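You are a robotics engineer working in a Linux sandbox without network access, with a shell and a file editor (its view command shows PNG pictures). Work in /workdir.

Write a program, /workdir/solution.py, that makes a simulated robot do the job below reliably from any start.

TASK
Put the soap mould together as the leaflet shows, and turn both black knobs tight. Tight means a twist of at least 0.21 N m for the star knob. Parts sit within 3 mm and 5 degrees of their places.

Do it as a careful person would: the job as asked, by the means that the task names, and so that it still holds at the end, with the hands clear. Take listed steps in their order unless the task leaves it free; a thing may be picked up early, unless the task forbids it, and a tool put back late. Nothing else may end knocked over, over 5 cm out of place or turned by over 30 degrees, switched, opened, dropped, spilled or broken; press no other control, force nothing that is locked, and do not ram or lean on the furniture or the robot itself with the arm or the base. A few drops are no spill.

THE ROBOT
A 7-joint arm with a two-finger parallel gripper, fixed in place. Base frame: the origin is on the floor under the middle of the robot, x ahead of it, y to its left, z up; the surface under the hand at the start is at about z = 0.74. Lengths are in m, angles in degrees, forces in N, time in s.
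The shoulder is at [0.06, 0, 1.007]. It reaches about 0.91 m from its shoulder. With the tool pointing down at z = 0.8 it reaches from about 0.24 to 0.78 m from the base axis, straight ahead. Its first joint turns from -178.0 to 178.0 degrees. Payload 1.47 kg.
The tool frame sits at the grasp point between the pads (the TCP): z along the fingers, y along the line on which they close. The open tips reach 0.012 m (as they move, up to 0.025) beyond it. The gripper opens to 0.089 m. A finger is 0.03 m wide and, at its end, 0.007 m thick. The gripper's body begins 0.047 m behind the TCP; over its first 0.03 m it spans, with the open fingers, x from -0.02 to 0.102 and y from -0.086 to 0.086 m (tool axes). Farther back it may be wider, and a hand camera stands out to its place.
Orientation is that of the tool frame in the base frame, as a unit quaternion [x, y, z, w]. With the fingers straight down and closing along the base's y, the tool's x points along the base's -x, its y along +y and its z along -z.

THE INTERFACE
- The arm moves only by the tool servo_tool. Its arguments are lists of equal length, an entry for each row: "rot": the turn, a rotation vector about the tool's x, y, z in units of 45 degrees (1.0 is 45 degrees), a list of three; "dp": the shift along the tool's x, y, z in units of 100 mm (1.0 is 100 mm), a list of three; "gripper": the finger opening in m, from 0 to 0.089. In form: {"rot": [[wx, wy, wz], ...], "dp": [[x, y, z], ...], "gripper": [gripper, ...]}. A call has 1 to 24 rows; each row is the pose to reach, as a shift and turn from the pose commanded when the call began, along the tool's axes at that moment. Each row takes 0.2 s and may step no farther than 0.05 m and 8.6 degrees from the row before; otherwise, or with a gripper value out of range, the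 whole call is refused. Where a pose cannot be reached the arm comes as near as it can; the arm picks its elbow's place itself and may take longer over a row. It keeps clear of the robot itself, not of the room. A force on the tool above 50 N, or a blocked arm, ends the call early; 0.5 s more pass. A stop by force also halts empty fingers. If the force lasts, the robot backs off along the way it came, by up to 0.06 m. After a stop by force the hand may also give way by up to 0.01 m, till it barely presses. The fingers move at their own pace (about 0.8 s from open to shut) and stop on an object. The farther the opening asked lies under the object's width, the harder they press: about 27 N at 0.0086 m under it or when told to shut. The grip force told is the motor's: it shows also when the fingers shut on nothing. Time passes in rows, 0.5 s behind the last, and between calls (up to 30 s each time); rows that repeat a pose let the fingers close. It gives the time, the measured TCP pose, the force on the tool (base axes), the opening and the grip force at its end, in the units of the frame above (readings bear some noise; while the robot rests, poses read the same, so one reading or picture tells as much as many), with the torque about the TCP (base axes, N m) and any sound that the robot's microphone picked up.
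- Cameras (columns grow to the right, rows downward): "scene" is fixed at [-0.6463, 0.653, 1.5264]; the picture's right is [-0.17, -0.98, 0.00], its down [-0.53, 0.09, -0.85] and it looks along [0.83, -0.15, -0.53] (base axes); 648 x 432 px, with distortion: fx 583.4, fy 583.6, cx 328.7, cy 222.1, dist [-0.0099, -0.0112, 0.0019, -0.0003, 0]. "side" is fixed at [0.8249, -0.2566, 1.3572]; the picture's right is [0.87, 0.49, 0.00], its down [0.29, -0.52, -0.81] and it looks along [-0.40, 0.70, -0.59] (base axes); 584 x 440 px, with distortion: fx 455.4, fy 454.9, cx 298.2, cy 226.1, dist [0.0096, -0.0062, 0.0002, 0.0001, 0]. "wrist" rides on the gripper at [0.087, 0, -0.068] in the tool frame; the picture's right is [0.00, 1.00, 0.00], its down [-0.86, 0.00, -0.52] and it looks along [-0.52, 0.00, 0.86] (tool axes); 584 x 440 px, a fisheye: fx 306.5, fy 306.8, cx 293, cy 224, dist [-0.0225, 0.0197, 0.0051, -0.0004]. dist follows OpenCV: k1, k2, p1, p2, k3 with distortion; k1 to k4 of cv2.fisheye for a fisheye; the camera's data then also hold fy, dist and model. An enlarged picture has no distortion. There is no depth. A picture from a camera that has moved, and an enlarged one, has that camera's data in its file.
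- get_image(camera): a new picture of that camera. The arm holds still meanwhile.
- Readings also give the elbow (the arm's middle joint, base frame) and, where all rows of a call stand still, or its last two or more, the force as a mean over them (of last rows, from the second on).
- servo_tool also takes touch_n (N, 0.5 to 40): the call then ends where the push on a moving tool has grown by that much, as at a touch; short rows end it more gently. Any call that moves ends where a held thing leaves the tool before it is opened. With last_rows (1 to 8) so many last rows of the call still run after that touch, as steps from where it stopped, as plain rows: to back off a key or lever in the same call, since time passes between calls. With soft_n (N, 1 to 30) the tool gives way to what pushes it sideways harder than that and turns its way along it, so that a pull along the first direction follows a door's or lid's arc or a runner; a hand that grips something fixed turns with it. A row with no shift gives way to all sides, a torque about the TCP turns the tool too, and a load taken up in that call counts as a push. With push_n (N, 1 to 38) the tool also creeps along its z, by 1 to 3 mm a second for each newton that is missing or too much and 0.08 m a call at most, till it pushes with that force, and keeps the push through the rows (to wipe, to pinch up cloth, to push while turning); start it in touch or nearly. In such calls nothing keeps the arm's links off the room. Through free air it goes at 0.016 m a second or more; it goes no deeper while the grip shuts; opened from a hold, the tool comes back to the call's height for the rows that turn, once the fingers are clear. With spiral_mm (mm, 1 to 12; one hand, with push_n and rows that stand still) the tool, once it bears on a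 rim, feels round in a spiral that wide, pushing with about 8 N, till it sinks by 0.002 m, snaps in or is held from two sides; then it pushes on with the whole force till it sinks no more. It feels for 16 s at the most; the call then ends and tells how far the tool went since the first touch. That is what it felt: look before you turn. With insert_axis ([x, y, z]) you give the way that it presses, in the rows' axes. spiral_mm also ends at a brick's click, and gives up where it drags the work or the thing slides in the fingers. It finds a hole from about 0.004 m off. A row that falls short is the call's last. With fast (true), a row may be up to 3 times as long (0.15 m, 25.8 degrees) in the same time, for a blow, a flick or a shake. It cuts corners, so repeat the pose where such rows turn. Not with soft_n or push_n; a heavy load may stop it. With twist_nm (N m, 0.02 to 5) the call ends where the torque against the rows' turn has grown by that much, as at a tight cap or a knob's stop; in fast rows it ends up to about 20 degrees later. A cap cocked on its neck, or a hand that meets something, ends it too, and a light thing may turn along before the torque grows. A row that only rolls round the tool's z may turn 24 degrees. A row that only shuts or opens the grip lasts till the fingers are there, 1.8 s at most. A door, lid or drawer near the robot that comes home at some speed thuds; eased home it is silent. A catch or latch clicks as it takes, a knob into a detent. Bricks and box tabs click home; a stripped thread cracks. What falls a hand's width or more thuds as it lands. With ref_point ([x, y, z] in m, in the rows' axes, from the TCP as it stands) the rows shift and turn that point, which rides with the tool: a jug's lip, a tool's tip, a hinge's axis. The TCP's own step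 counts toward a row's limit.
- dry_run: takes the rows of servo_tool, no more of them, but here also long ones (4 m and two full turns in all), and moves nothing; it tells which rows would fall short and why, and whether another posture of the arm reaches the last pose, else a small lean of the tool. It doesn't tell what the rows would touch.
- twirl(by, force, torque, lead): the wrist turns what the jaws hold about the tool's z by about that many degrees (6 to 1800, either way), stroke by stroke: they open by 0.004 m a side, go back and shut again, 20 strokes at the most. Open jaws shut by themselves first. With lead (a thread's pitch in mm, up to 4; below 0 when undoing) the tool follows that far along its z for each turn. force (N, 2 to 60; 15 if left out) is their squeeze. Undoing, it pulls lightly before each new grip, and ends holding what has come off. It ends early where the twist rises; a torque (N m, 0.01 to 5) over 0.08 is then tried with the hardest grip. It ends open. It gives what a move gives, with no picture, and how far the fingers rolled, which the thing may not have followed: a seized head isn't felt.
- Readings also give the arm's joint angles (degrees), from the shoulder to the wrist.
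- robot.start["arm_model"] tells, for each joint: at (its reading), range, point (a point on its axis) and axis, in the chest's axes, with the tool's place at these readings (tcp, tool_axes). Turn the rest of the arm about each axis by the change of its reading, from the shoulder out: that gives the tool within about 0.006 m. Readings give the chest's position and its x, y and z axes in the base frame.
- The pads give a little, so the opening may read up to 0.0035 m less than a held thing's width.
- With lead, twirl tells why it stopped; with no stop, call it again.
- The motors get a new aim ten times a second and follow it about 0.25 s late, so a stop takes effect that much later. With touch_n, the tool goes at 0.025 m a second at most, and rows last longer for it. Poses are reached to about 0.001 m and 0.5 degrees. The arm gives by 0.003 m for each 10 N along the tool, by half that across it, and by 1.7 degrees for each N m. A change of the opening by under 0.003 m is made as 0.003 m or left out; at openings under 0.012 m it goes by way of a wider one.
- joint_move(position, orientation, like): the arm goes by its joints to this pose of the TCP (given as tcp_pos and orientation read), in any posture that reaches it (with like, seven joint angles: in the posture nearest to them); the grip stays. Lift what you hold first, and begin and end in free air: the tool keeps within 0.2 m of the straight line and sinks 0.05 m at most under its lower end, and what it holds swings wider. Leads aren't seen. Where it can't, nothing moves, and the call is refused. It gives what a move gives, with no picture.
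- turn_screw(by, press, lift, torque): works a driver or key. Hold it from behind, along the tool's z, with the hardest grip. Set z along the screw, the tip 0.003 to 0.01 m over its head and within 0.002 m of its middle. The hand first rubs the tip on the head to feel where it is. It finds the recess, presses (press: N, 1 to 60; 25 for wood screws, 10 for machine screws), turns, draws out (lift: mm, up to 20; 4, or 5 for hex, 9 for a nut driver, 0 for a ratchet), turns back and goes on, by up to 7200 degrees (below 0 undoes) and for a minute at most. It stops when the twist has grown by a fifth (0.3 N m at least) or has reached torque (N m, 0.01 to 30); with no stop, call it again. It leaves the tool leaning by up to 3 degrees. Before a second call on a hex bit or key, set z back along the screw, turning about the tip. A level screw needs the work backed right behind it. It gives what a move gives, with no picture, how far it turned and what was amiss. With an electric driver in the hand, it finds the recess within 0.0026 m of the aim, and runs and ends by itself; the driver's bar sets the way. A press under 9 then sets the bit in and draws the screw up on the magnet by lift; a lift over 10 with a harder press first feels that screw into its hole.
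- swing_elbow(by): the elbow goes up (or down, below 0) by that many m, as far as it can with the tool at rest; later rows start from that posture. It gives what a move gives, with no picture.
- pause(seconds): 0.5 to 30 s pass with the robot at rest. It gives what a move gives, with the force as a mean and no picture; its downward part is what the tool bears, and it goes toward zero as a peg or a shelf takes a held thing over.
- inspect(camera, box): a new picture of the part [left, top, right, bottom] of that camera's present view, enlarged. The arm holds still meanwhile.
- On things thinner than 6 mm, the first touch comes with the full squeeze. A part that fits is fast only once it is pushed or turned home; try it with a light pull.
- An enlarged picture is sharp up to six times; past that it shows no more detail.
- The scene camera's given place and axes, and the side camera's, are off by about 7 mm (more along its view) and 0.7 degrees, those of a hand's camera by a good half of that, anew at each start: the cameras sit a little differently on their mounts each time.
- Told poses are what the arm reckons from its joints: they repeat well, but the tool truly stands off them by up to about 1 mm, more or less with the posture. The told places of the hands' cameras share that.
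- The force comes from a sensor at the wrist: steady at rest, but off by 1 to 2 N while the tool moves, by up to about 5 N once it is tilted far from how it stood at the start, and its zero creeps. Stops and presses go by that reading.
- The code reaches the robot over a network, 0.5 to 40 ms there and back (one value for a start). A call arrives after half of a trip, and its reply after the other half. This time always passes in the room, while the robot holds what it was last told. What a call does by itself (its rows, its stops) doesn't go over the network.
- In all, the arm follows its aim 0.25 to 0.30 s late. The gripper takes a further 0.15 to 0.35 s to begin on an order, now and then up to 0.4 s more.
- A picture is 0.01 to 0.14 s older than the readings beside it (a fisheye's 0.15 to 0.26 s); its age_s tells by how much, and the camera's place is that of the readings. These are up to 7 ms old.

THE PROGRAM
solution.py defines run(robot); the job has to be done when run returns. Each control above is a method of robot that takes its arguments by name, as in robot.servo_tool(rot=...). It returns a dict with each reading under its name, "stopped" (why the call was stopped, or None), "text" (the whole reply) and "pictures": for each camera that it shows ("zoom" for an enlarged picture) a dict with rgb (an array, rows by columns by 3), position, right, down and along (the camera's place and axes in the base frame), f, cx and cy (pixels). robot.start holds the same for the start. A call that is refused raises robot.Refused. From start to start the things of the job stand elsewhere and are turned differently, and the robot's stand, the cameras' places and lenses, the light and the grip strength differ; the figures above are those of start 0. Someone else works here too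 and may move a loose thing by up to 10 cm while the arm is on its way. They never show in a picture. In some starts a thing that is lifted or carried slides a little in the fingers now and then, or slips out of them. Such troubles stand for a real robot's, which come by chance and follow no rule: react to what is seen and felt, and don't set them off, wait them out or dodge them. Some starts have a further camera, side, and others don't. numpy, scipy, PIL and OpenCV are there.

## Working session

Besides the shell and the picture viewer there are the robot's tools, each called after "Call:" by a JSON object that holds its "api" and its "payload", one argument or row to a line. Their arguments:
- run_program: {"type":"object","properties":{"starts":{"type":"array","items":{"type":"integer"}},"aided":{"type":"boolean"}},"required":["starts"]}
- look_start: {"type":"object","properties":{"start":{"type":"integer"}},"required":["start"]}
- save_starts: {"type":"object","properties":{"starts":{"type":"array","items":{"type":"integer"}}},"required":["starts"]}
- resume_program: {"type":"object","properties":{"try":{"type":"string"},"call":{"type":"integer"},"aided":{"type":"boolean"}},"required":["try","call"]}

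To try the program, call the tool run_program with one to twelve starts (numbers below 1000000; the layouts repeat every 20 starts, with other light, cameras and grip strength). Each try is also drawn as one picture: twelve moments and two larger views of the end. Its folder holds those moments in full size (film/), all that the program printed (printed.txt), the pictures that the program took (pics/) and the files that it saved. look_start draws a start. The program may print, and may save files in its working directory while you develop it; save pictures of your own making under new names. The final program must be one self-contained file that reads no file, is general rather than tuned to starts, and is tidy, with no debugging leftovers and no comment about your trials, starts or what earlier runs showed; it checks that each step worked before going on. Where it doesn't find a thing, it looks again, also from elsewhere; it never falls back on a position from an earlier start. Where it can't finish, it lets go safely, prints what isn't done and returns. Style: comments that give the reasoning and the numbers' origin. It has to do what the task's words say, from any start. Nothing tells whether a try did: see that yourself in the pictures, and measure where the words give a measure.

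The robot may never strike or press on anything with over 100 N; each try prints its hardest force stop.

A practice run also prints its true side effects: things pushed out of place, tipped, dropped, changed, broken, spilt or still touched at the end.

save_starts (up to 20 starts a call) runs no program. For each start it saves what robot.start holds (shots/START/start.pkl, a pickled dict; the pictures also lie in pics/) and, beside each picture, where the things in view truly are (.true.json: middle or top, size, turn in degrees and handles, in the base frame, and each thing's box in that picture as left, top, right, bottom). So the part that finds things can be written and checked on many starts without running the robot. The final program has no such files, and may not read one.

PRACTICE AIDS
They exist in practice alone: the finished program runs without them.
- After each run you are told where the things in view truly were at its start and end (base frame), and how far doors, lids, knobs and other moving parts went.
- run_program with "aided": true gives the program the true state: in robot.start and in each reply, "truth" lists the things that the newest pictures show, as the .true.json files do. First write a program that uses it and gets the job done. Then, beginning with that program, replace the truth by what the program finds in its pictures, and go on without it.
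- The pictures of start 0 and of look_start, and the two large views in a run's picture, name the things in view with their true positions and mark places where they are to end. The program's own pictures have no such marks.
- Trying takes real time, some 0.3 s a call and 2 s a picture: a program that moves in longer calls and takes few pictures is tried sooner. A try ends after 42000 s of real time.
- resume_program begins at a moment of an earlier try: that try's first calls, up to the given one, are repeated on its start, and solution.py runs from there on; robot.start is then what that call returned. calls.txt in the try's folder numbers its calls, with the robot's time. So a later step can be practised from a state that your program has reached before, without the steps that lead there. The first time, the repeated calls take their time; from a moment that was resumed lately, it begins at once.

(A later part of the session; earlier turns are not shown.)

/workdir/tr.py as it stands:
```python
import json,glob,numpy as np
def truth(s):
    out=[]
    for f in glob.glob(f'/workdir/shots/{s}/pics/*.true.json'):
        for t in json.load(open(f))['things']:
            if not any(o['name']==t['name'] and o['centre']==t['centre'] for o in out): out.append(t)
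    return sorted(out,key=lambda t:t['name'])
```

```bash
cd /workdir && python3 -c "
from tr import *
for s in range(20):
    for t in truth(s):
        if 'size' not in t or 'leaflet' in t['name'] or 'bar' in t['name'] or t['name']=='soap mould tray': print(s,{k:v for k,v in t.items() if k!='box'})
print(set((t['name'],tuple(t['size'])) for s in range(20) for t in truth(s) if 'size' in t))
"
cat > base_explore.py <<'E'
import numpy as np, cv2, pickle
from scipy.spatial.transform import Rotation as Rot

def down(yaw, pitch=0.0):
    """tool x points along yaw (deg)"""
    c, s = np.cos(np.radians(yaw)), np.sin(np.radians(yaw))
    R = np.array([[c, s, 0], [s, -c, 0], [0, 0, -1.0]])
    return R @ Rot.from_euler('y', pitch, degrees=True).as_matrix()

class Arm:
    def __init__(s, robot):
        s.r = robot; s.last = robot.start
        s.p = np.array(robot.start['tcp_pos']); s.R = Rot.from_quat(robot.start['orientation']).as_matrix()
        s.g = 0.089
    def go(s, p, R=None, g=None, step=0.04, hold=0, **kw):
        p = np.array(p, float); R = s.R if R is None else R
        if g is not None: s.g = g
        while True:
            d = s.R.T @ (p - s.p); w = Rot.from_matrix(s.R.T @ R).as_rotvec()
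            n = max(1, int(np.ceil(max(np.linalg.norm(d) / step, np.degrees(np.linalg.norm(w)) / 8))))
            m = min(n, 24 - hold)
            fr = [(i + 1) / n for i in range(m)]; fr += [fr[-1]] * hold
            r = s.r.servo_tool(rot=[list(w * f / (np.pi / 4)) for f in fr], dp=[list(d * f * 10) for f in fr], gripper=[s.g] * len(fr), **kw)
            s.last = r
            if r['stopped']:
                s.p = np.array(r['tcp_pos']); s.R = Rot.from_quat(r['orientation']).as_matrix()
                print('STOP', r['stopped']); return r
            s.p = s.p + s.R @ d * fr[-1]; s.R = s.R @ Rot.from_rotvec(w * fr[-1]).as_matrix()
            if m == n: break
        print('go err', np.round((np.array(r['tcp_pos']) - p) * 1000, 1), np.round(np.degrees(Rot.from_matrix(R.T @ Rot.from_quat(r['orientation']).as_matrix()).as_rotvec()), 2), r['joint angles'], r['wrist_force'], list(r.get('pictures', {})), r['clock'])
        return r

def project(pic, P):
    P = np.atleast_2d(P) - pic['position']
    x, y, z = P @ pic['right'], P @ pic['down'], P @ pic['along']
    k = pic.get('dist'); m = pic.get('model')
    if m == 'fisheye':
        r = np.hypot(x, y) + 1e-12; t = np.arctan2(r, z)
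        td = t * (1 + k[0] * t**2 + k[1] * t**4 + k[2] * t**6 + k[3] * t**8)
        a, b = x / r * td, y / r * td
    else:
        a, b = x / z, y / z
        if m == 'radial':
            r2 = a * a + b * b; f = 1 + k[0] * r2 + k[1] * r2**2 + k[4] * r2**3
            a, b = a * f + 2 * k[2] * a * b + k[3] * (r2 + 2 * a * a), b * f + k[2] * (r2 + 2 * b * b) + 2 * k[3] * a * b
    return np.c_[pic['cx'] + pic['f'] * a, pic['cy'] + pic.get('fy', pic['f']) * b]
E
cat base_explore.py > solution.py; cat >> solution.py <<'E'

def run(robot):
    a = Arm(robot)
    print(robot.start.get('truth'))
    r = robot.inspect(camera='scene', box=[60, 5, 310, 235]); print(r['text'], {k: (v.shape if k == 'rgb' else v) for k, v in r['pictures']['zoom'].items()})
    # leaflet close-up
    r = a.go([0.42, 0.56, 1.02], down(218))
    print(r['text'])
    r = robot.get_image(camera='wrist'); print(r['text'])
    for box in ([100,100,300,250],[284,100,484,250],[100,200,300,350],[284,200,484,350]):
        r = robot.inspect(camera='wrist', box=box); print({k: (v.shape if k == 'rgb' else v) for k, v in r['pictures']['zoom'].items()})
    def look(target, yaw, dist, half, pitch=0):
        R = down(yaw, pitch)
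        p = np.array(target) - R @ (np.array([0.087, 0, -0.068]) + dist * np.array([-0.52, 0, 0.86]))
        a.go([a.p[0], a.p[1], 1.0]); a.go([p[0], p[1], 1.0], R); a.go(p, R)
        pic = robot.get_image(camera='wrist')['pictures']['wrist']
        u, v = project(pic, target)[0]
        robot.inspect(camera='wrist', box=[int(u - half), int(v - half * .75), int(u + half), int(v + half * .75)])
    look([0.352, 0.515, 0.78], 226, 0.27, 150)
    look([0.352+0.11*np.cos(np.radians(-44)), 0.515+0.11*np.sin(np.radians(-44)), 0.80], 226, 0.2, 70)
    look([0.13, 0.705, 0.775], 318, 0.22, 160)
    look([0.505, 0.356, 0.772], 133, 0.2, 120)
    look([0.434, 0.241, 0.754], 200, 0.17, 50)
E
```

```text
0 {'name': 'wooden clamp bar', 'centre': [0.19, 0.56, 0.759], 'size': [0.25, 0.028, 0.014], 'yaw': 53.0, 'tilt': 9, 'foot_top_z': [0.745, 0.773]}
1 {'name': 'wooden clamp bar', 'centre': [0.126, 0.679, 0.747], 'size': [0.25, 0.028, 0.014], 'yaw': -143.0, 'tilt': 0, 'foot_top_z': [0.74, 0.754]}
2 {'name': 'soap mould leaflet', 'centre': [0.594, 0.697, 0.873], 'size': [0.42, 0.193, 0.265], 'yaw': -52.0, 'tilt': 0, 'foot_top_z': [0.74, 1.005]}
2 {'name': 'wooden clamp bar', 'centre': [0.186, 0.655, 0.759], 'size': [0.25, 0.028, 0.014], 'yaw': 48.0, 'tilt': 0, 'foot_top_z': [0.752, 0.766]}
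3 {'name': 'soap mould leaflet', 'centre': [0.78, 0.0, 0.873], 'size': [0.42, 0.193, 0.265], 'yaw': -90.0, 'tilt': 0, 'foot_top_z': [0.74, 1.005]}
3 {'name': 'wooden clamp bar', 'centre': [0.387, 0.165, 0.758], 'size': [0.25, 0.028, 0.014], 'yaw': -148.0, 'tilt': 8, 'foot_top_z': [0.74, 0.775]}
4 {'name': 'wooden clamp bar', 'centre': [0.253, 0.44, 0.759], 'size': [0.25, 0.028, 0.014], 'yaw': -121.0, 'tilt': 0, 'foot_top_z': [0.752, 0.766]}
5 {'name': 'wooden clamp bar', 'centre': [0.253, 0.526, 0.759], 'size': [0.25, 0.028, 0.014], 'yaw': 42.0, 'tilt': 0, 'foot_top_z': [0.752, 0.766]}
6 {'name': 'wooden clamp bar', 'centre': [0.315, 0.55, 0.759], 'size': [0.25, 0.028, 0.014], 'yaw': 32.0, 'tilt': 0, 'foot_top_z': [0.752, 0.766]}
7 {'name': 'wooden clamp bar', 'centre': [0.115, 0.569, 0.759], 'size': [0.25, 0.028, 0.014], 'yaw': 28.0, 'tilt': 3, 'foot_top_z': [0.745, 0.772]}
8 {'name': 'wooden clamp bar', 'centre': [0.485, 0.183, 0.759], 'size': [0.25, 0.028, 0.014], 'yaw': -169.0, 'tilt': 12, 'foot_top_z': [0.745, 0.773]}
8 {'name': 'yellow t-shirt', 'centre': [0.46, -0.686, 0.775], 'corners': [[0.392, -0.795, 0.744], [0.572, -0.674, 0.751], [0.523, -0.584, 0.747], [0.37, -0.664, 0.752]], 'top_z': 0.868, 'own_corners': [[0.455, -0.767, 0.742], [0.437, -0.691, 0.741], [0.558, -0.67, 0.741], [0.387, -0.747, 0.743]], 'lies_open': 0.17, 'neck': [0.513, -0.594, 0.742]}
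9 {'name': 'soap mould leaflet', 'centre': [0.723, 0.463, 0.873], 'size': [0.42, 0.193, 0.265], 'yaw': -35.0, 'tilt': 0, 'foot_top_z': [0.74, 1.005]}
9 {'name': 'wooden clamp bar', 'centre': [0.27, 0.499, 0.759], 'size': [0.25, 0.028, 0.014], 'yaw': 37.0, 'tilt': 0, 'foot_top_z': [0.752, 0.766]}
10 {'name': 'soap mould leaflet', 'centre': [0.782, 0.167, 0.873], 'size': [0.42, 0.193, 0.265], 'yaw': -88.0, 'tilt': 0, 'foot_top_z': [0.74, 1.005]}
10 {'name': 'wooden clamp bar', 'centre': [0.515, 0.233, 0.758], 'size': [0.25, 0.028, 0.014], 'yaw': -16.0, 'tilt': 5, 'foot_top_z': [0.745, 0.77]}
11 {'name': 'wooden clamp bar', 'centre': [0.427, 0.207, 0.759], 'size': [0.25, 0.028, 0.014], 'yaw': 157.0, 'tilt': 11, 'foot_top_z': [0.745, 0.772]}
12 {'name': 'wooden clamp bar', 'centre': [0.358, 0.529, 0.758], 'size': [0.25, 0.028, 0.014], 'yaw': -153.0, 'tilt': 10, 'foot_top_z': [0.745, 0.771]}
13 {'name': 'wooden clamp bar', 'centre': [0.069, 0.656, 0.759], 'size': [0.25, 0.028, 0.014], 'yaw': 40.0, 'tilt': 0, 'foot_top_z': [0.752, 0.766]}
14 {'name': 'wooden clamp bar', 'centre': [0.196, 0.449, 0.759], 'size': [0.25, 0.028, 0.014], 'yaw': -156.0, 'tilt': 0, 'foot_top_z': [0.752, 0.766]}
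15 {'name': 'wooden clamp bar', 'centre': [0.104, 0.659, 0.757], 'size': [0.25, 0.028, 0.014], 'yaw': 43.0, 'tilt': 2, 'foot_top_z': [0.745, 0.768]}
16 {'name': 'wooden clamp bar', 'centre': [0.527, 0.315, 0.759], 'size': [0.25, 0.028, 0.014], 'yaw': 2.0, 'tilt': 0, 'foot_top_z': [0.752, 0.766]}
16 {'name': 'yellow t-shirt', 'centre': [0.46, -0.586, 0.775], 'corners': [[0.392, -0.695, 0.744], [0.571, -0.575, 0.751], [0.523, -0.484, 0.747], [0.37, -0.564, 0.752]], 'top_z': 0.868, 'own_corners': [[0.455, -0.667, 0.742], [0.437, -0.591, 0.741], [0.558, -0.57, 0.741], [0.387, -0.647, 0.743]], 'lies_open': 0.17, 'neck': [0.512, -0.494, 0.742]}
17 {'name': 'wooden clamp bar', 'centre': [0.421, 0.173, 0.759], 'size': [0.25, 0.028, 0.014], 'yaw': 30.0, 'tilt': 0, 'foot_top_z': [0.752, 0.766]}
18 {'name': 'wooden clamp bar', 'centre': [0.285, 0.691, 0.759], 'size': [0.25, 0.028, 0.014], 'yaw': 42.0, 'tilt': 0, 'foot_top_z': [0.752, 0.766]}
19 {'name': 'wooden clamp bar', 'centre': [0.467, 0.237, 0.757], 'size': [0.25, 0.028, 0.014], 'yaw': -4.0, 'tilt': 16, 'foot_top_z': [0.745, 0.77]}
{('wooden clamp bar', (0.25, 0.028, 0.014)), ('mould divider', (0.13, 0.005, 0.055)), ('mould end board', (0.13, 0.01, 0.055)), ('soap mould leaflet', (0.42, 0.193, 0.265)), ('star knob', (0.032, 0.031, 0.018)), ('soap mould plate', (0.25, 0.15, 0.099)), ('mould side board', (0.2, 0.01, 0.061)), ('second soap mould tray', (0.24, 0.28, 0.019)), ('first soap mould tray', (0.24, 0.28, 0.019))}
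```

Call:
{"api": "run_program", "payload": {
  "starts": [2],
  "aided": true
}}

```text
start 2: the program crashed; ended at 13 s after 22 calls; force stops 0; side effects: none; picture: runs/002_start2/film.png
truly, at the start (base frame, m): soap mould plate middle [0.352, 0.515, 0.789], turned -44.0 degrees; mould side board middle [0.078, 0.752, 0.775], turned 48.0 degrees; mould end board middle [0.505, 0.356, 0.772], turned 43.0 degrees; mould divider middle [0.543, 0.315, 0.772], turned 43.0 degrees; mould side board middle [0.13, 0.705, 0.775], turned 48.0 degrees; mould end board middle [0.581, 0.274, 0.772], turned 43.0 degrees; mould divider middle [0.619, 0.233, 0.772], turned 43.0 degrees; wooden clamp bar middle [0.186, 0.655, 0.759], turned 48.0 degrees; star knob middle [0.434, 0.241, 0.754], turned -47.0 degrees; star knob middle [0.502, 0.168, 0.754], turned -47.0 degrees; second soap mould tray middle [0.526, 0.259, 0.749], turned -47.0 degrees; soap mould leaflet middle [0.594, 0.697, 0.873], turned -52.0 degrees
truly, at the end (base frame, m): soap mould plate middle [0.352, 0.515, 0.789], turned -44.0 degrees; mould side board middle [0.078, 0.752, 0.775], turned 48.0 degrees; mould end board middle [0.505, 0.356, 0.772], turned 43.0 degrees; mould divider middle [0.543, 0.315, 0.772], turned 43.0 degrees; mould side board middle [0.13, 0.705, 0.775], turned 48.0 degrees; mould end board middle [0.581, 0.274, 0.772], turned 43.0 degrees; mould divider middle [0.619, 0.233, 0.772], turned 43.0 degrees; wooden clamp bar middle [0.186, 0.655, 0.759], turned 48.0 degrees; star knob middle [0.434, 0.241, 0.754], turned -47.0 degrees; star knob middle [0.502, 0.168, 0.754], turned -47.0 degrees; first soap mould tray middle [0.134, 0.702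, 0.749], turned -42.0 degrees; soap mould leaflet middle [0.594, 0.697, 0.873], turned -52.0 degrees; second soap mould tray middle [0.526, 0.259, 0.749], turned -47.0 degrees
9, 'rgb': (584, 584, 3)}
{'position': array([0.3507, 0.5047, 1.0864]), 'right': array([-0.6159,  0.7878,  0.0032]), 'down': array([0.6738, 0.5246, 0.5204]), 'along': array([ 0.4083,  0.3226, -0.8539]), 'f': 717.8, 'cx': 566.5, 'cy': 139.8, 'age_s': 0.199, 'rgb': (584, 584, 3)}
{'position': array([0.3506, 0.5048, 1.0861]), 'right': array([-0.616 ,  0.7877,  0.0031]), 'down': array([0.6739, 0.5249, 0.5199]), 'along': array([ 0.4079,  0.3223, -0.8542]), 'f': 721.0, 'cx': 22.4, 'cy': 139.8, 'age_s': 0.176, 'rgb': (584, 584, 3)}
go err [ 0.2 -0.5 -0.3] [-0.11 -0.04 -0.07] [51.6, 46.1, 12.8, 45.2, -9.1, 89.5, -157.4] [0.3, 0.0, -0.6] [] 2.8
go err [-0.4 -1.5 -0.7] [ 0.26 -0.02  0.35] [45.7, 13.0, 18.2, 96.2, -4.4, 71.6, -160.8] [0.0, -0.3, -0.4] [] 4.1
go err [-0.4 -0.4  0.4] [ 0.04 -0.11 -0.16] [48.7, 14.8, 14.6, 102.7, -4.2, 63.0, -161.4] [-0.8, -0.1, 0.6] [] 5.1
go err [ 0.3 -1.  -0.2] [ 0.    0.   -0.16] [48.1, 12.8, 15.4, 96.2, -3.6, 71.5, -161.9] [-0.1, -0.6, -0.5] [] 6.0
go err [-0.2 -0.2 -0.3] [-0.11 -0.04 -0.31] [39.8, 16.3, 11.8, 91.2, -3.3, 72.8, -174.2] [-0.4, 0.0, -0.4] [] 7.2
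go err [ 0.3 -0.7  0.5] [ 0.04 -0.11 -0.16] [39.1, 20.2, 12.2, 101.8, -4.9, 58.5, -173.1] [-0.1, -0.1, -0.2] [] 8.3
go err [-0.1 -0.6 -0.5] [ 0.    0.   -0.16] [38.3, 16.4, 13.6, 91.3, -4.0, 72.8, -173.7] [-0.1, -0.5, -0.4] [] 9.5
go err [ 1.155e+02 -1.119e+02 -1.000e-01] [ 3.00e-02 -2.60e-01  3.94e+01] [31.2, 78.7, 115.2, 68.9, -87.8, 117.1, -175.4] [-0.3, -0.3, -0.4] [] 11.7
go err [ 1.149e+02 -1.122e+02  1.000e-01] [ 0.15  0.07 39.49] [25.3, 89.0, 109.8, 81.3, -92.1, 109.7, -172.1] [-0.4, 0.1, -0.3] [] 12.8
Traceback (most recent call last):
  File "solution.py", line 67, in run
    look([0.13, 0.705, 0.775], 318, 0.22, 160)
    ~~~~^^^^^^^^^^^^^^^^^^^^^^^^^^^^^^^^^^^^^^
  File "solution.py", line 64, in look
    robot.inspect(camera='wrist', box=[int(u - half), int(v - half * .75), int(u + half), int(v + half * .75)])
    ~~~~~~~~~~~~~^^^^^^^^^^^^^^^^^^^^^^^^^^^^^^^^^^^^^^^^^^^^^^^^^^^^^^^^^^^^^^^^^^^^^^^^^^^^^^^^^^^^^^^^^^^^^^
Refused: 448 is not a number from 0 to 440
```

```bash
cd /workdir && ls -R runs | head -70; head -c 7000 runs/002_start2/printed.txt | cut -c1-900; cat runs/002_start2/calls.txt | cut -c1-200
```

```text
runs:
002_start2

runs/002_start2:
calls.txt
film
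film.png
pics
printed.txt
solution.py

runs/002_start2/film:
00_0s.png
01_0s.png
02_5s.png
03_5s.png
04_5s.png
05_5s.png
06_12s.png
07_12s.png
08_12s.png
09_12s.png
10_13s.png
11_13s.png

runs/002_start2/pics:
000_scene.json
000_scene.png
000_side.json
000_side.png
000_wrist.json
000_wrist.png
001_zoom.json
001_zoom.png
003_wrist.json
003_wrist.png
004_zoom.json
004_zoom.png
005_zoom.json
005_zoom.png
006_zoom.json
006_zoom.png
007_zoom.json
007_zoom.png
012_wrist.json
012_wrist.png
013_zoom.json
013_zoom.png
017_wrist.json
017_wrist.png
018_zoom.json
018_zoom.png
023_wrist.json
023_wrist.png
[{'name': 'soap mould plate', 'centre': [0.352, 0.515, 0.789], 'size': [0.25, 0.15, 0.099], 'yaw': -44.0, 'tilt': 0, 'foot_top_z': [0.74, 0.839]}, {'name': 'mould side board', 'centre': [0.078, 0.752, 0.775], 'size': [0.2, 0.01, 0.061], 'yaw': 48.0, 'tilt': 0, 'foot_top_z': [0.745, 0.806]}, {'name': 'mould end board', 'centre': [0.505, 0.356, 0.772], 'size': [0.13, 0.01, 0.055], 'yaw': 43.0, 'tilt': 0, 'foot_top_z': [0.745, 0.8]}, {'name': 'mould divider', 'centre': [0.543, 0.315, 0.772], 'size': [0.13, 0.005, 0.055], 'yaw': 43.0, 'tilt': 0, 'foot_top_z': [0.745, 0.8]}, {'name': 'mould side board', 'centre': [0.13, 0.705, 0.775], 'size': [0.2, 0.01, 0.061], 'yaw': 48.0, 'tilt': 0, 'foot_top_z': [0.745, 0.806]}, {'name': 'mould end board', 'centre': [0.581, 0.274, 0.772], 'size': [0.13, 0.01, 0.055], 'yaw': 43.0, 'tilt': 0, 'foot_top_z': [0.745, 0.8]}, {'name': 'mould divider', 'centre': 
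1.87 times; it has an f, cx and cy of its own {'position': array([-0.1953,  0.6253,  1.5988]), 'right': array([-0.2979, -0.9546,  0.    ]), 'down': array([-0.8048,  0.2511, -0.5378]), 'along': array([ 0.5134, -0.1602, -0.8431]), 'f': 824.3, 'cx': 595.9, 'cy': 412.1, 'age_s': 0.079, 'rgb': (436, 648, 3)}
go err [ 0.3 -0.6  1.5] [-0.18 -0.18 -0.03] [52.6, 48.4, 12.4, 37.4, -9.2, 94.5, -157.9] [0.2, -0.4, 0.3] [] 1.9
clock: 1.9
tcp_pos: [0.4203, 0.5594, 1.0215]
orientation: [-0.326, 0.946, 0.002, 0.001]
wrist_force: [0.2, -0.4, 0.3]
ft_torque: [0.05, 0.02, 0.0]
gripper_width: 0.0888
grasp_force: 0.1
joint angles: [52.6, 48.4, 12.4, 37.4, -9.2, 94.5, -157.9]
elbow: [0.2049, 0.208, 1.1631]
joints allow a turn about the tool's z of: [340.0, -20.0]
chest position: [0.0, -0.0001, 1.0071]
chest axes: [[1.0, 0.0, 0.0], [0.0, 1.0, 0.0001], [0.0, -0.0001, 1.0]]
taken
{'position': array([0.3506, 0.5044, 1.0871]), 'right': array([-0.6157,  0.788 ,  0.0032]), 'down': array([0.6736, 0.5242, 0.5209]), 'along': array([ 0.4088,  0.3229, -0.8536]), 'f': 719.4, 'cx': 566.5, 'cy': 438.0, 'age_s': 0.179, 'rgb': (584, 584, 3)}
{'position': array([0.3506, 0.5045, 1.0869]), 'right': array([-0.6158,  0.7879,  0.0032]), 'down': array([0.6737, 0.5245, 0.5205]), 'along': array([ 0.4084,  0.3226, -0.8539]), 'f': 723.0, 'cx': 22.4, 'cy': 438.3, 'age_s': 0.189, 'rgb': (584, 584, 3)}
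{'position': array([0.3507, 0.5047, 1.0864]), 'right': array([-0.6159,  0.7878,  0.0032]), 'down': array([0.6738, 0.5246, 0.5204]), 'along': array([ 0.4083,  0.3226, -0.8539]), 'f': 717.8, 'cx': 566.5, 'cy': 139.8, 'age_s': 0.199, 'rgb': (584, 584, 3)}
{'position': array([0.3506, 0.5048, 1.0861]), 'right': array([-0.616 ,  0.7877,  0.0031]), 'down': array([0.6739, 0.5249, 0.5199]), 'along': array([ 0.4079,  0.3223, -0.8542]), 'f': 721.0, 'cx': 22.4, 'cy': 139.8, 'age_s': 0.176, 'rgb': (584, 584, 3)}
go err [ 0.2 -0.5 -0.3] [-0.11 -0.04 -0.07] [51.6, 46.1, 12.8, 45.2, -9.1, 89.5, -157.4] [0.3, 0.0, -0.6] [] 2.8
go err [-0.4 -1.5 -0.7] [ 0.26 -0.02  0.35] [45.7, 13.0, 18.2, 96.2, -4.4, 71.6, -160.8] [0.0, -0.3, -0.4] [] 4.1
go err [-0.4 -0.4  0.4] [ 0.04 -0.11 -0.16] [48.7, 14.8, 14.6, 102.7, -4.2, 63.0, -161.4] [-0.8, -0.1, 0.6] [] 5.1
go err [ 0.3 -1.  -0.2] [ 0.    0.   -0.16] [48.1, 12.8, 15.4, 96.2, -3.6, 71.5, -161.9] [-0.1, -0.6, -0.5] [] 6.0
go err [-0.2 -0.2 -0.3] [-0.11 -0.04 -0.31] [39.8, 16.3, 11.8, 91.2, -3.3, 72.8, -174.2] [-0.4, 0.0, -0.4] [] 7.2
go err [ 0.3 -0.7  0.5] [ 0.04 -0.11 -0.16] [39.1, 20.2, 12.2, 101.8, -4.9, 58.5, -173.1] [-0.1, -0.1, -0.2] [] 8.3
go err [-0.1 -0.6 -0.5] [ 0.    0.   -0.16] [38.3, 16.4, 13.6, 91.3, -4.0, 72.8, -173.7] [-0.1, -0.5, -0.4] [] 9.5
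go err [ 1.155e+02 -1.119e+02 -1.000e-01] [ 3.00e-02 -2.60e-01  3.94e+01] [31.2, 78.7, 115.2, 68.9, -87.8, 117.1, -175.4] [-0.3, -0.3, -0.4] [] 11.7
go err [ 1.149e+02 -1.122e+02  1.000e-01] [ 0.15  0.07 39.49] [25.3, 89.0, 109.8, 81.3, -92.1, 109.7, -172.1] [-0.4, 0.1, -0.3] [] 12.8
Traceback (most recent call last):
  File "solution.py", line 67, in run
    look([0.13, 0.705, 0.775], 318, 0.22, 160)
    ~~~~^^^^^^^^^^^^^^^^^^^^^^^^^^^^^^^^^^^^^^
  File "solution.py", line 64, in look
    robot.inspect(camera='wrist', box=[int(u - half), int(v - half * .75), int(u + half), int(v + half * .75)])
    ~~~~~~~~~~~~~^^^^^^^^^^^^^^^^^^^^^^^^^^^^^^^^^^^^^^^^^^^^^^^^^^^^^^^^^^^^^^^^^^^^^^^^^^^^^^^^^^^^^^^^^^^^^^
Refused: 448 is not a number from 0 to 440
1 0.0 s inspect
2 1.9 s servo_tool
3 1.9 s get_image
4 1.9 s inspect
5 1.9 s inspect
6 1.9 s inspect
7 1.9 s inspect
8 2.8 s servo_tool
9 4.1 s servo_tool
10 5.1 s servo_tool
11 5.1 s get_image
12 5.1 s inspect
13 6.0 s servo_tool
14 7.2 s servo_tool
15 8.3 s servo_tool
16 8.3 s get_image
17 8.3 s inspect
18 9.5 s servo_tool
19 11.7 s servo_tool
20 12.8 s servo_tool
21 12.8 s get_image
```

View /workdir/runs/002_start2/pics/001_zoom.png

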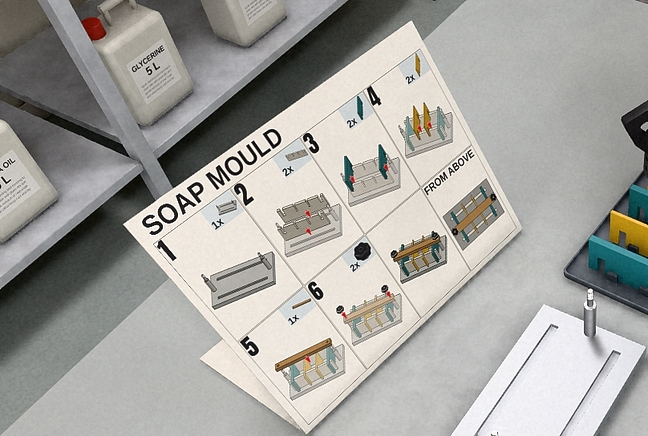

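```bash
cd /workdir && cat > mont.py <<'E'
import sys, numpy as np
from PIL import Image, ImageDraw
def mont(files,out,cols=3,w=None,labels=None):
    ims=[Image.open(f).convert('RGB') if isinstance(f,str) else Image.fromarray(f) for f in files]
    if w: ims=[i.resize((w,int(i.height*w/i.width)),Image.LANCZOS) for i in ims]
    W=max(i.width for i in ims);H=max(i.height for i in ims)
    rows=(len(ims)+cols-1)//cols
    M=Image.new('RGB',(W*min(cols,len(ims)),H*rows))
    for k,i in enumerate(ims):
        M.paste(i,((k%cols)*W,(k//cols)*H))
        l=labels[k] if labels else (files[k].replace('runs/','').replace('pics/','') if isinstance(files[k],str) else '')
        ImageDraw.Draw(M).text(((k%cols)*W+3,(k//cols)*H+2),l,fill=(255,0,0))
    M.save(out)
if __name__=='__main__':
    mont(sys.argv[4:],sys.argv[1],int(sys.argv[2]),int(sys.argv[3]) or None)
E
cd runs/002_start2/pics && python3 /workdir/mont.py /workdir/tmp/m.png 3 0 003_wrist.png 006_zoom.png 007_zoom.png 012_wrist.png 013_zoom.png 018_zoom.png
```

```text
(no output)
```

View /workdir/tmp/m.png

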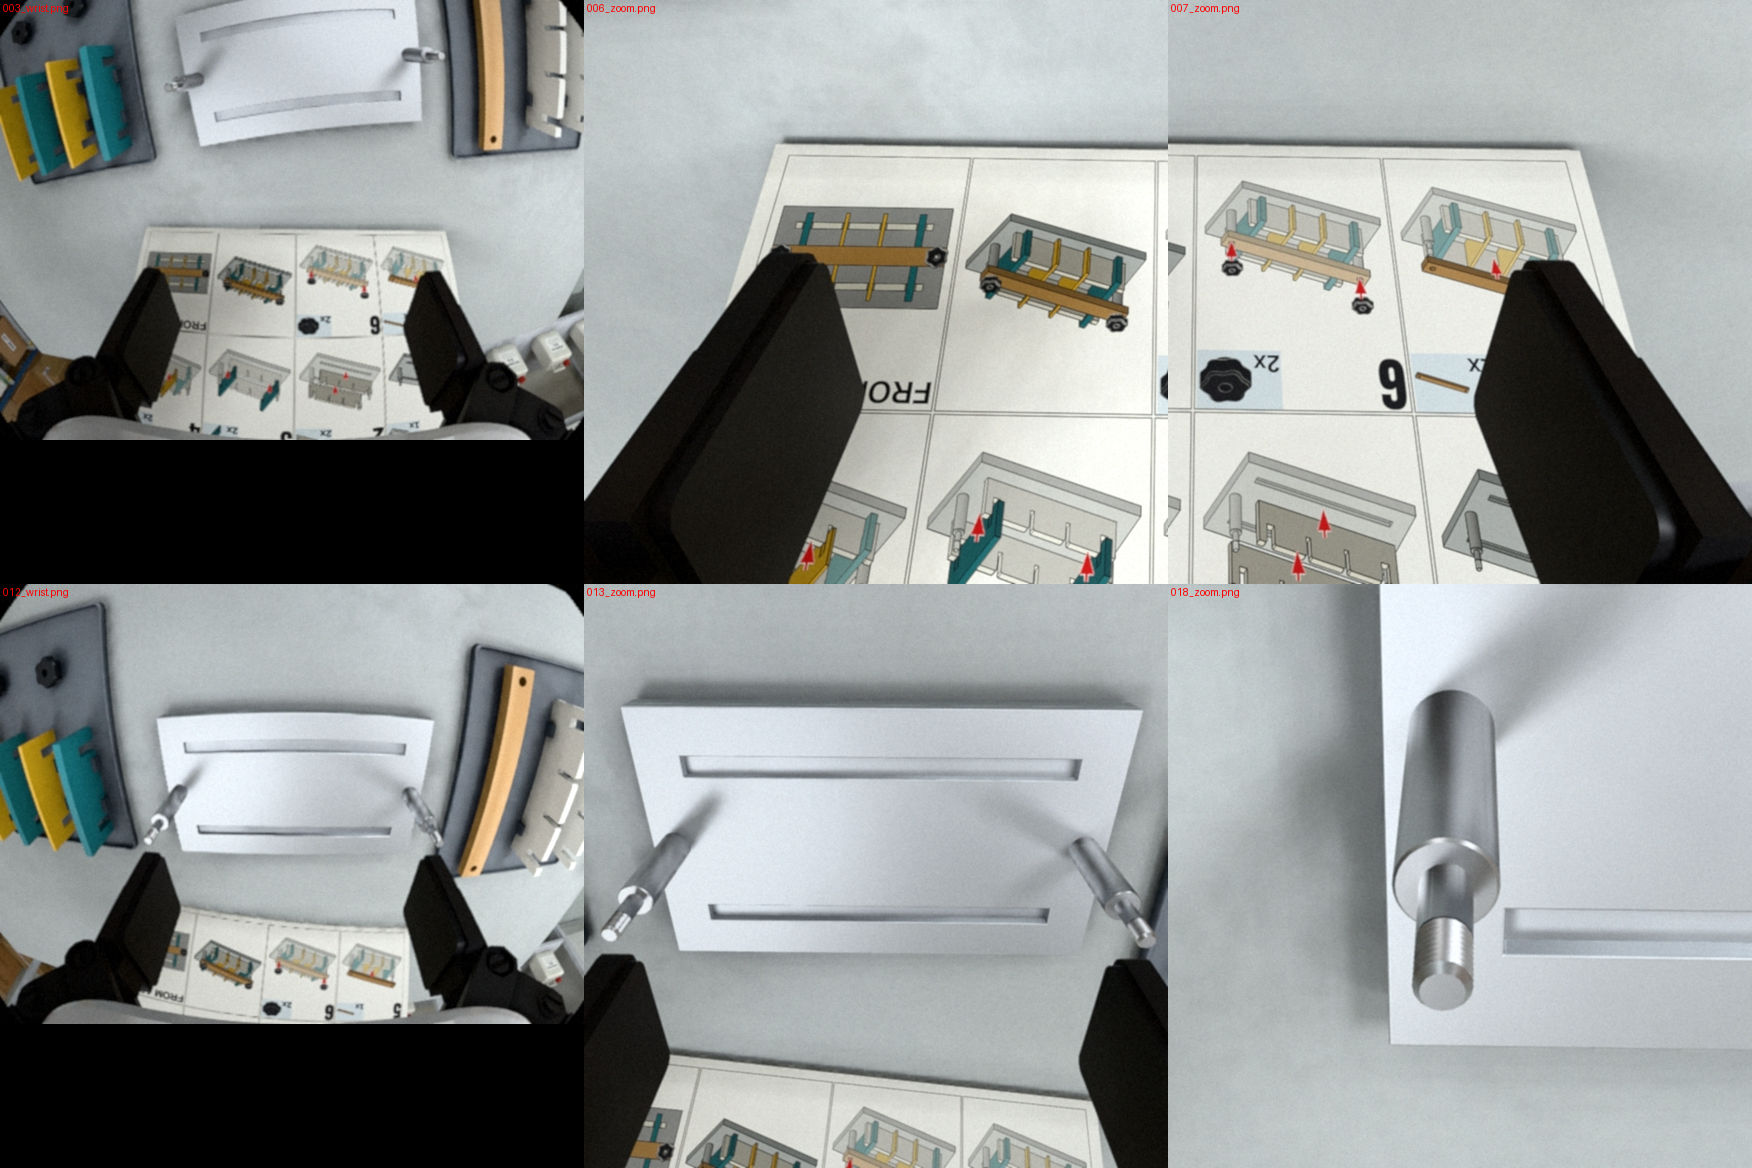

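```bash
cd /workdir && cat >> base_explore.py <<'E'

def wrap(a): return (a + 180) % 360 - 180
def yaw_of(R): return np.degrees(np.arctan2(R[0, 1], -R[1, 1]))
def azim(p): return np.degrees(np.arctan2(p[1], p[0] - 0.06))
def travel(a, p, yaw, pitch=0, z=0.95):
    z = max(z, p[2])
    if a.p[2] < z - 0.002: a.go([a.p[0], a.p[1], z])
    r0 = wrap(yaw_of(a.R) - azim(a.p))
    if abs(r0) > 140 and r0 * a.last['joint angles'][6] > 0: r0 -= 360 * np.sign(r0)
    r1 = wrap(yaw - azim(p))
    p0 = a.p.copy(); p1 = np.array([p[0], p[1], z])
    y0 = azim(p0) + r0; y1 = azim(p1) + r1
    n = int(abs(y1 - y0) // 120) + 1
    for i in range(1, n + 1):
        a.go(p0 + (p1 - p0) * i / n, down(y0 + (y1 - y0) * i / n, pitch))
    if p[2] < z: a.go(p)
def zoom(robot, pic, target, half, cam='wrist'):
    u, v = project(pic, target)[0]
    H, W = pic['rgb'].shape[:2]
    u = np.clip(u, half, W - half); v = np.clip(v, half, H - half)
    r = robot.inspect(camera=cam, box=[int(u - half), int(v - half), int(u + half), int(v + half)])
    z = r['pictures']['zoom']
    print('zoom', [int(u - half), int(v - half), int(u + half), int(v + half)], z['f'], z['cx'], z['cy'], z['rgb'].shape, r['text'])
    return z
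def look(a, target, yaw, dist, half, pitch=0):
    R = down(yaw, pitch)
    p = np.array(target) - R @ (np.array([0.087, 0, -0.068]) + dist * np.array([-0.45, 0, 0.89]))
    travel(a, p, yaw, pitch)
    a.r.pause(seconds=0.5)
    pic = a.r.get_image(camera='wrist')['pictures']['wrist']
    zoom(a.r, pic, target, half)
    return pic
E
cat base_explore.py > solution.py; cat >> solution.py <<'E'

def run(robot):
    a = Arm(robot)
    u = lambda d: np.array([np.cos(np.radians(d)), np.sin(np.radians(d)), 0])
    look(a, [0.505, 0.356, 0.772], 133, 0.2, 110, -25)
    look(a, [0.619, 0.233, 0.772], -47, 0.2, 110, -25)
    look(a, [0.434, 0.241, 0.754], 160, 0.17, 45, -25)
    look(a, [0.434, 0.241, 0.754], 100, 0.17, 45, 25)
    look(a, [0.526, 0.259, 0.75], 43, 0.33, 170, 15)
    pic = look(a, [0.078, 0.752, 0.775], 138, 0.22, 150, -25)
    zoom(robot, pic, np.array([0.078, 0.752, 0.775]) + 0.06 * u(48), 70)
    look(a, [0.134, 0.702, 0.75], 48, 0.3, 170, 0)
    pic = look(a, [0.186, 0.655, 0.759], -42, 0.24, 165, 0)
    zoom(robot, pic, np.array([0.186, 0.655, 0.759]) + 0.1 * u(48), 45)
    for y in (-44, 46, 136, 200):
        look(a, [0.352, 0.515, 0.77], y, 0.3, 165, 0)
E
```

```text
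(no output)
```

Call:
{"api": "run_program", "payload": {
  "starts": [2]
}}

```text
start 2: the program ran to its end; ended at 66 s after 65 calls; force stops 0; side effects: none; picture: runs/003_start2/film.png
truly, at the start (base frame, m): soap mould plate middle [0.352, 0.515, 0.789], turned -44.0 degrees; mould side board middle [0.078, 0.752, 0.775], turned 48.0 degrees; mould end board middle [0.505, 0.356, 0.772], turned 43.0 degrees; mould divider middle [0.543, 0.315, 0.772], turned 43.0 degrees; mould side board middle [0.13, 0.705, 0.775], turned 48.0 degrees; mould end board middle [0.581, 0.274, 0.772], turned 43.0 degrees; mould divider middle [0.619, 0.233, 0.772], turned 43.0 degrees; wooden clamp bar middle [0.186, 0.655, 0.759], turned 48.0 degrees; star knob middle [0.434, 0.241, 0.754], turned -47.0 degrees; star knob middle [0.502, 0.168, 0.754], turned -47.0 degrees; second soap mould tray middle [0.526, 0.259, 0.749], turned -47.0 degrees; soap mould leaflet middle [0.594, 0.697, 0.873], turned -52.0 degrees
truly, at the end (base frame, m): soap mould plate middle [0.352, 0.515, 0.789], turned -44.0 degrees; mould side board middle [0.078, 0.752, 0.775], turned 48.0 degrees; mould end board middle [0.505, 0.356, 0.772], turned 43.0 degrees; mould divider middle [0.543, 0.315, 0.772], turned 43.0 degrees; mould side board middle [0.13, 0.705, 0.775], turned 48.0 degrees; mould end board middle [0.581, 0.274, 0.772], turned 43.0 degrees; mould divider middle [0.619, 0.233, 0.772], turned 43.0 degrees; wooden clamp bar middle [0.186, 0.655, 0.759], turned 48.0 degrees; star knob middle [0.434, 0.241, 0.754], turned -47.0 degrees; star knob middle [0.502, 0.168, 0.754], turned -47.0 degrees; yellow t-shirt middle [0.811, -0.018, 0.775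], its own corners (two of the hem, then the upper outer ends) [[0.864, -0.079, 0.742], [0.798, -0.038, 0.741], [0.868, 0.063, 0.741], [0.802, -0.113, 0.743]], the middle of its top edge [0.783, 0.084, 0.742], 17% lying open; second soap mould tray middle [0.526, 0.259, 0.749], turned -47.0 degrees
2.8 406.7 (584, 584, 3) 1.18 times; it has an f, cx and cy of its own
go err [ 122.6 -776.8  103.4] [-15.86  19.67 -24.41] [89.5, -99.8, -8.0, 150.1, -20.0, 121.5, -86.6] [-0.2, -0.1, -0.1] [] 37.2
go err [ 122.7 -776.6  168. ] [-15.74  19.74 -24.56] [89.6, -99.6, -8.2, 149.9, -20.0, 121.5, -86.5] [-0.2, -0.1, -0.2] [] 38.0
zoom [284, 0, 584, 300] 231.7 87.0 496.6 (584, 584, 3) 0.76 times; it has an f, cx and cy of its own
zoom [444, 0, 584, 140] 318.1 -98.4 682.0 (584, 584, 3) 1.04 times; it has an f, cx and cy of its own
go err [ 139.6 -791.2  164.6] [-15.68  19.85 -24.46] [91.2, -90.3, -9.0, 136.8, -21.8, 124.8, -88.5] [-0.3, -0.1, -0.4] [] 40.0
go err [ 145.7 -712.7  128.5] [ 19.82   3.85 -28.84] [71.7, -56.8, -45.8, 124.8, -17.6, 104.7, -37.8] [0.5, -0.4, -1.0] [] 42.9
go err [ 145.6 -712.6  128.4] [ 19.83   3.86 -29.  ] [71.7, -57.0, -45.7, 125.1, -17.8, 104.5, -37.9] [0.5, -0.3, -0.7] [] 43.7
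zoom [18, 0, 358, 340] 215.1 461.1 461.1 (584, 584, 3) 0.70 times; it has an f, cx and cy of its own
go err [ 183.7 -679.2   93.7] [  4.08 -19.89 -28.99] [52.9, -27.9, -53.6, 117.8, -8.2, 94.6, 18.7] [0.8, -0.5, -0.7] [] 47.7
go err [ 171.7 -669.2   95.7] [  4.08 -19.9  -29.1 ] [51.5, -30.5, -52.9, 126.8, -9.9, 87.9, 20.1] [0.4, -0.9, -1.3] [] 48.7
zoom [0, 64, 330, 394] 312.4 532.6 279.9 (584, 584, 3) 1.02 times; it has an f, cx and cy of its own
zoom [0, 168, 90, 258] 890.4 1284.0 340.7 (584, 584, 3) 2.91 times; it has an f, cx and cy of its own
go err [ 188.2 -682.7   92.9] [  4.13 -19.8  -29.34] [52.9, -26.2, -53.6, 114.0, -7.2, 97.3, 17.4] [0.4, -0.2, -0.7] [] 50.7
go err [ 233.6 -564.    18. ] [  3.07 -20.08 -29.23] [15.1, 47.6, -54.7, 57.5, 40.5, 109.9, -13.4] [0.5, -0.2, -0.7] [] 52.7
zoom [0, 100, 330, 430] 208.7 447.4 136.3 (584, 584, 3) 0.68 times; it has an f, cx and cy of its own
go err [ 202.1 -575.8   39.4] [ 19.7    3.05 -29.19] [21.9, 31.9, -43.6, 73.4, 27.8, 101.7, -95.0] [0.5, -0.1, -1.2] [] 56.7
zoom [0, 0, 330, 330] 217.1 465.4 465.4 (584, 584, 3) 0.71 times; it has an f, cx and cy of its own
go err [ 212.8 -609.5   48.4] [ -3.15  19.85 -28.78] [-26.3, 15.1, 16.7, 89.0, 5.2, 94.0, -175.0] [0.5, -0.6, -0.5] [] 61.0
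zoom [254, 0, 584, 330] 217.4 117.6 466.0 (584, 584, 3) 0.71 times; it has an f, cx and cy of its own
go err [ 232.9 -595.2   37.2] [-18.44   8.13 -14.  ] [-44.4, 99.3, 147.5, 77.5, -90.2, 149.9, -175.0] [1.0, -0.7, -0.8] [] 64.9
zoom [254, 67, 584, 397] 314.4 52.8 272.9 (584, 584, 3) 1.03 times; it has an f, cx and cy of its own
```

```bash
cd /workdir; head -26 runs/003_start2/printed.txt | cut -c1-170; ls runs/003_start2/pics/*zoom.png | head -6
```

```text
go err [ 0.2  0.1 -0.1] [ 0.18 -0.01 -0.1 ] [51.3, 22.7, 2.0, 91.9, -26.7, 72.3, -70.1] [-1.2, -0.4, 0.1] [] 2.1
go err [ 0.1 -0.1  0.8] [ 0.06  0.02 -0.18] [50.7, 27.5, 1.9, 97.7, -29.1, 62.6, -65.3] [-1.4, -0.2, 1.0] [] 3.1
zoom [184, 93, 404, 313] 723.0 288.9 352.0 (584, 584, 3) 2.36 times; it has an f, cx and cy of its own
go err [-0.4  0.  -0.2] [ 0.18  0.07 -0.32] [50.3, 22.6, 3.2, 92.1, -27.0, 72.3, -69.9] [-2.0, -0.2, 0.0] [] 5.1
go err [ 0.2 -0.1  0.4] [ 0.11  0.09 -0.06] [35.0, 56.5, -7.9, 33.3, 1.0, 114.8, -13.7] [-0.5, -0.2, 0.0] [] 8.3
go err [-84.2  88.2   0.1] [-34.71   0.08 -74.86] [32.2, 60.2, -7.8, 26.4, 3.7, 118.3, -7.6] [-0.2, -0.1, -0.7] [] 9.2
go err [-84.1  88.5   0.9] [-34.64  -0.08 -74.86] [33.9, 53.7, -7.8, 51.2, 3.3, 100.1, -7.7] [0.3, -0.5, -0.2] [] 10.2
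zoom [318, 27, 538, 247] 489.6 -40.2 518.7 (584, 584, 3) 1.60 times; it has an f, cx and cy of its own
go err [-83.6  88.5  -1.1] [-34.71   0.08 -74.86] [32.2, 59.3, -7.1, 28.2, 3.1, 117.3, -7.5] [-0.3, 0.2, -1.5] [] 12.2
go err [ -5.  -55.1  -0.3] [-34.84   0.14 -74.81] [30.3, 0.3, -2.0, 123.8, -30.5, 50.7, -92.3] [-1.2, -0.6, 0.2] [] 15.7
go err [  78.6 -186.6    0.3] [-30.49  -0.1  -64.83] [103.1, -107.8, -59.9, 136.0, -83.3, 98.3, -175.4] [-0.4, -0.1, -0.3] [] 19.5
go err [  78.2 -184.5   87. ] [-29.85   0.24 -64.5 ] [104.0, -115.6, -61.7, 138.5, -90.1, 102.7, -175.4] [0.0, 0.0, 0.0] [] 21.1
zoom [399, 139, 489, 229] 1414.7 -511.5 515.5 (584, 584, 3) 4.62 times; it has an f, cx and cy of its own
go err [  78.  -184.    87.9] [-29.87   0.24 -64.61] [106.8, -93.5, -51.3, 126.7, -70.8, 97.9, -173.4] [-0.2, -0.4, -0.1] [] 23.3
go err [ 106.8 -118.    87. ] [ 29.99   0.19 -64.28] [144.0, -62.7, -82.2, 64.7, -46.8, 124.8, -127.6] [0.2, -0.1, -0.8] [] 26.0
go err [ 106.3 -118.8   87.5] [ 30.02   0.21 -64.39] [136.1, -73.6, -85.2, 82.8, -53.7, 112.3, -125.3] [0.6, 0.1, -0.7] [] 27.3
zoom [399, 58, 489, 148] 1207.0 -446.7 887.7 (584, 584, 3) 3.94 times; it has an f, cx and cy of its own
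go err [ 107.2 -118.1   86.3] [ 3.034e+01  5.000e-02 -6.420e+01] [148.7, -59.7, -83.0, 56.1, -46.7, 129.7, -129.1] [0.6, 0.0, -1.1] [] 30.5
go err [ -9.9 -80.1  86.9] [ 18.57  -0.19 -68.85] [127.4, -53.2, -74.5, 93.8, -38.1, 93.5, -62.7] [0.1, -0.7, -0.6] [] 33.5
zoom [154, 0, 494, 340] 361.9 222.8 406.7 (584, 584, 3) 1.18 times; it has an f, cx and cy of its own
go err [ 122.6 -776.8  103.4] [-15.86  19.67 -24.41] [89.5, -99.8, -8.0, 150.1, -20.0, 121.5, -86.6] [-0.2, -0.1, -0.1] [] 37.2
go err [ 122.7 -776.6  168. ] [-15.74  19.74 -24.56] [89.6, -99.6, -8.2, 149.9, -20.0, 121.5, -86.5] [-0.2, -0.1, -0.2] [] 38.0
zoom [284, 0, 584, 300] 231.7 87.0 496.6 (584, 584, 3) 0.76 times; it has an f, cx and cy of its own
zoom [444, 0, 584, 140] 318.1 -98.4 682.0 (584, 584, 3) 1.04 times; it has an f, cx and cy of its own
go err [ 139.6 -791.2  164.6] [-15.68  19.85 -24.46] [91.2, -90.3, -9.0, 136.8, -21.8, 124.8, -88.5] [-0.3, -0.1, -0.4] [] 40.0
go err [ 145.7 -712.7  128.5] [ 19.82   3.85 -28.84] [71.7, -56.8, -45.8, 124.8, -17.6, 104.7, -37.8] [0.5, -0.4, -1.0] [] 42.9
runs/003_start2/pics/005_zoom.png
runs/003_start2/pics/014_zoom.png
runs/003_start2/pics/023_zoom.png
runs/003_start2/pics/030_zoom.png
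runs/003_start2/pics/036_zoom.png
runs/003_start2/pics/042_zoom.png
```

```bash
cd /workdir && python3 - <<'E'
s=open('base_explore.py').read()
s=s.replace("""            if m == n: break
""","""            if np.linalg.norm(s.p - r['tcp_pos']) > 0.005 or Rot.from_matrix(s.R.T @ Rot.from_quat(r['orientation']).as_matrix()).magnitude() > 0.03:
                print('SHORT', r['text'])
                s.p = np.array(r['tcp_pos']); s.R = Rot.from_quat(r['orientation']).as_matrix(); return r
            if m == n: break
""")
s+='''
def stretch(p, R):
    q = np.array(p) - 0.2467 * R[:, 2] - [0.06, 0, 1.007]
    ax = q @ R[:, 2]
    return np.hypot(ax, np.linalg.norm(q - ax * R[:, 2]) - 0.076)
'''
s=s.replace("    travel(a, p, yaw, pitch)\n","    print('stretch', stretch(p, R), stretch([p[0],p[1],0.95], R))\n    travel(a, p, yaw, pitch)\n")
open('base_explore.py','w').write(s)
import pickle,numpy as np
for k in (0,5,11):
    m=pickle.load(open(f'shots/{k}/start.pkl','rb'))['arm_model']
    P=np.array(m['point']);A=np.array(m['axis'])
    print(np.linalg.norm(P[3]-P[1]),np.linalg.norm(P[4]-P[3]),np.linalg.norm(np.cross(P[6]-P[5],A[6])),(np.array(m['tcp'])-P[5])@A[6],m['at'],P[0])
from base_explore import *
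def t(target,yaw,dist,half,pitch=0):
    R = down(yaw, pitch)
    p = np.array(target) - R @ (np.array([0.087, 0, -0.068]) + dist * np.array([-0.45, 0, 0.89]))
    print(p.round(3), round(stretch(p,R),3), round(stretch([p[0],p[1],0.95],R),3), wrap(yaw-azim(p)).round())
t([0.505, 0.356, 0.772], 133, 0.2, 110, -25)
t([0.619, 0.233, 0.772], -65, 0.2, 110, -25)
t([0.434, 0.241, 0.754], 160, 0.17, 45, -25)
t([0.434, 0.241, 0.754], 100, 0.17, 45, 25)
t([0.526, 0.259, 0.75], 43, 0.33, 170, 15)
t([0.078, 0.752, 0.775], 195, 0.22, 150, -25)
t([0.13, 0.705, 0.775], -42, 0.22, 150, -25)
t([0.134, 0.702, 0.75], 48, 0.3, 170, 25)
t([0.186, 0.655, 0.759], -42, 0.24, 165, 0)
for y in (-44, 46, 136, 200): t([0.352, 0.515, 0.77], y, 0.3, 165, 0)
E
cat base_explore.py > solution.py; cat >> solution.py <<'E'

def run(robot):
    a = Arm(robot)
    u = lambda d: np.array([np.cos(np.radians(d)), np.sin(np.radians(d)), 0])
    r = robot.dry_run(rot=[[0,0,0],[0,0,0]], dp=[[-1,0,0],[-5,0,0]], gripper=[0.08,0.08]); print(r)
    r = robot.dry_run(rot=[[0,0,0]], dp=[[-1,0,0]], gripper=[0.08]); print(r)
    look(a, [0.505, 0.356, 0.772], 133, 0.2, 110, -25)
    look(a, [0.619, 0.233, 0.772], -65, 0.2, 110, -25)
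    look(a, [0.434, 0.241, 0.754], 160, 0.17, 45, -25)
    look(a, [0.434, 0.241, 0.754], 100, 0.17, 45, 25)
    look(a, [0.526, 0.259, 0.75], 43, 0.33, 170, 15)
    pic = look(a, [0.13, 0.705, 0.775], -42, 0.22, 150, -25)
    zoom(robot, pic, np.array([0.13, 0.705, 0.775]) + 0.06 * u(48), 70)
    look(a, [0.134, 0.702, 0.75], 48, 0.3, 170, 25)
    pic = look(a, [0.186, 0.655, 0.759], -42, 0.24, 165, 0)
    zoom(robot, pic, np.array([0.186, 0.655, 0.759]) + 0.1 * u(48), 45)
    for y in (-44, 46, 136, 200):
        look(a, [0.352, 0.515, 0.77], y, 0.3, 165, 0)
    for g in (0.05, 0.03, 0.012, 0.0):
        r = a.go(a.p, g=g); print(g, r['gripper_width'], r['grasp_force'])
        robot.get_image(camera='wrist')
    a.go(a.p + [0.05, -0.05, 0.0])
    for i in range(6):
        r = robot.pause(seconds=0.5); print(np.round((np.array(r['tcp_pos']) - a.p) * 1000, 1), r['wrist_force'], r['clock'])
    for i in range(6):
        a.go(a.p + [0.0003, 0, 0.0])
E
```

```text
0.29763561614833667 0.35120629265433156 0.07598887890469304 0.24672109999999997 [94.35, -33.5, -59.05, 120.14, -28.78, 80.01, -134.51] [0.06 0.   0.  ]
0.2976533890282454 0.35117431568951624 0.0760021951403879 0.24683049999999998 [-98.69, -47.28, 62.11, 118.84, 40.43, 88.56, 132.05] [0.06 0.   0.  ]
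0.2976292660341049 0.3511303604076412 0.07598947757118679 0.24687719 [-104.03, -45.93, 62.85, 119.7, 39.83, 86.59, 126.66] [0.06 0.   0.  ]
[0.471 0.392 0.87 ] 0.511 0.531 89.0
[0.64  0.188 0.87 ] 0.563 0.582 -83.0
[0.41  0.25  0.834] 0.308 0.342 124.0
[0.442 0.197 0.825] 0.337 0.372 73.0
[0.527 0.26  0.984] 0.444 0.431 14.0
[0.015 0.735 0.886] 0.655 0.667 102.0
[0.178 0.662 0.886] 0.556 0.569 -122.0
[0.107 0.672 0.951] 0.542 0.542 -38.0
[0.202 0.641 0.905] 0.598 0.611 -120.0
[0.387 0.482 0.969] 0.547 0.54 -100.0
[0.385 0.55  0.969] 0.6 0.594 -13.0
[0.317 0.548 0.969] 0.569 0.563 71.0
[0.307 0.499 0.969] 0.524 0.516 136.0
```

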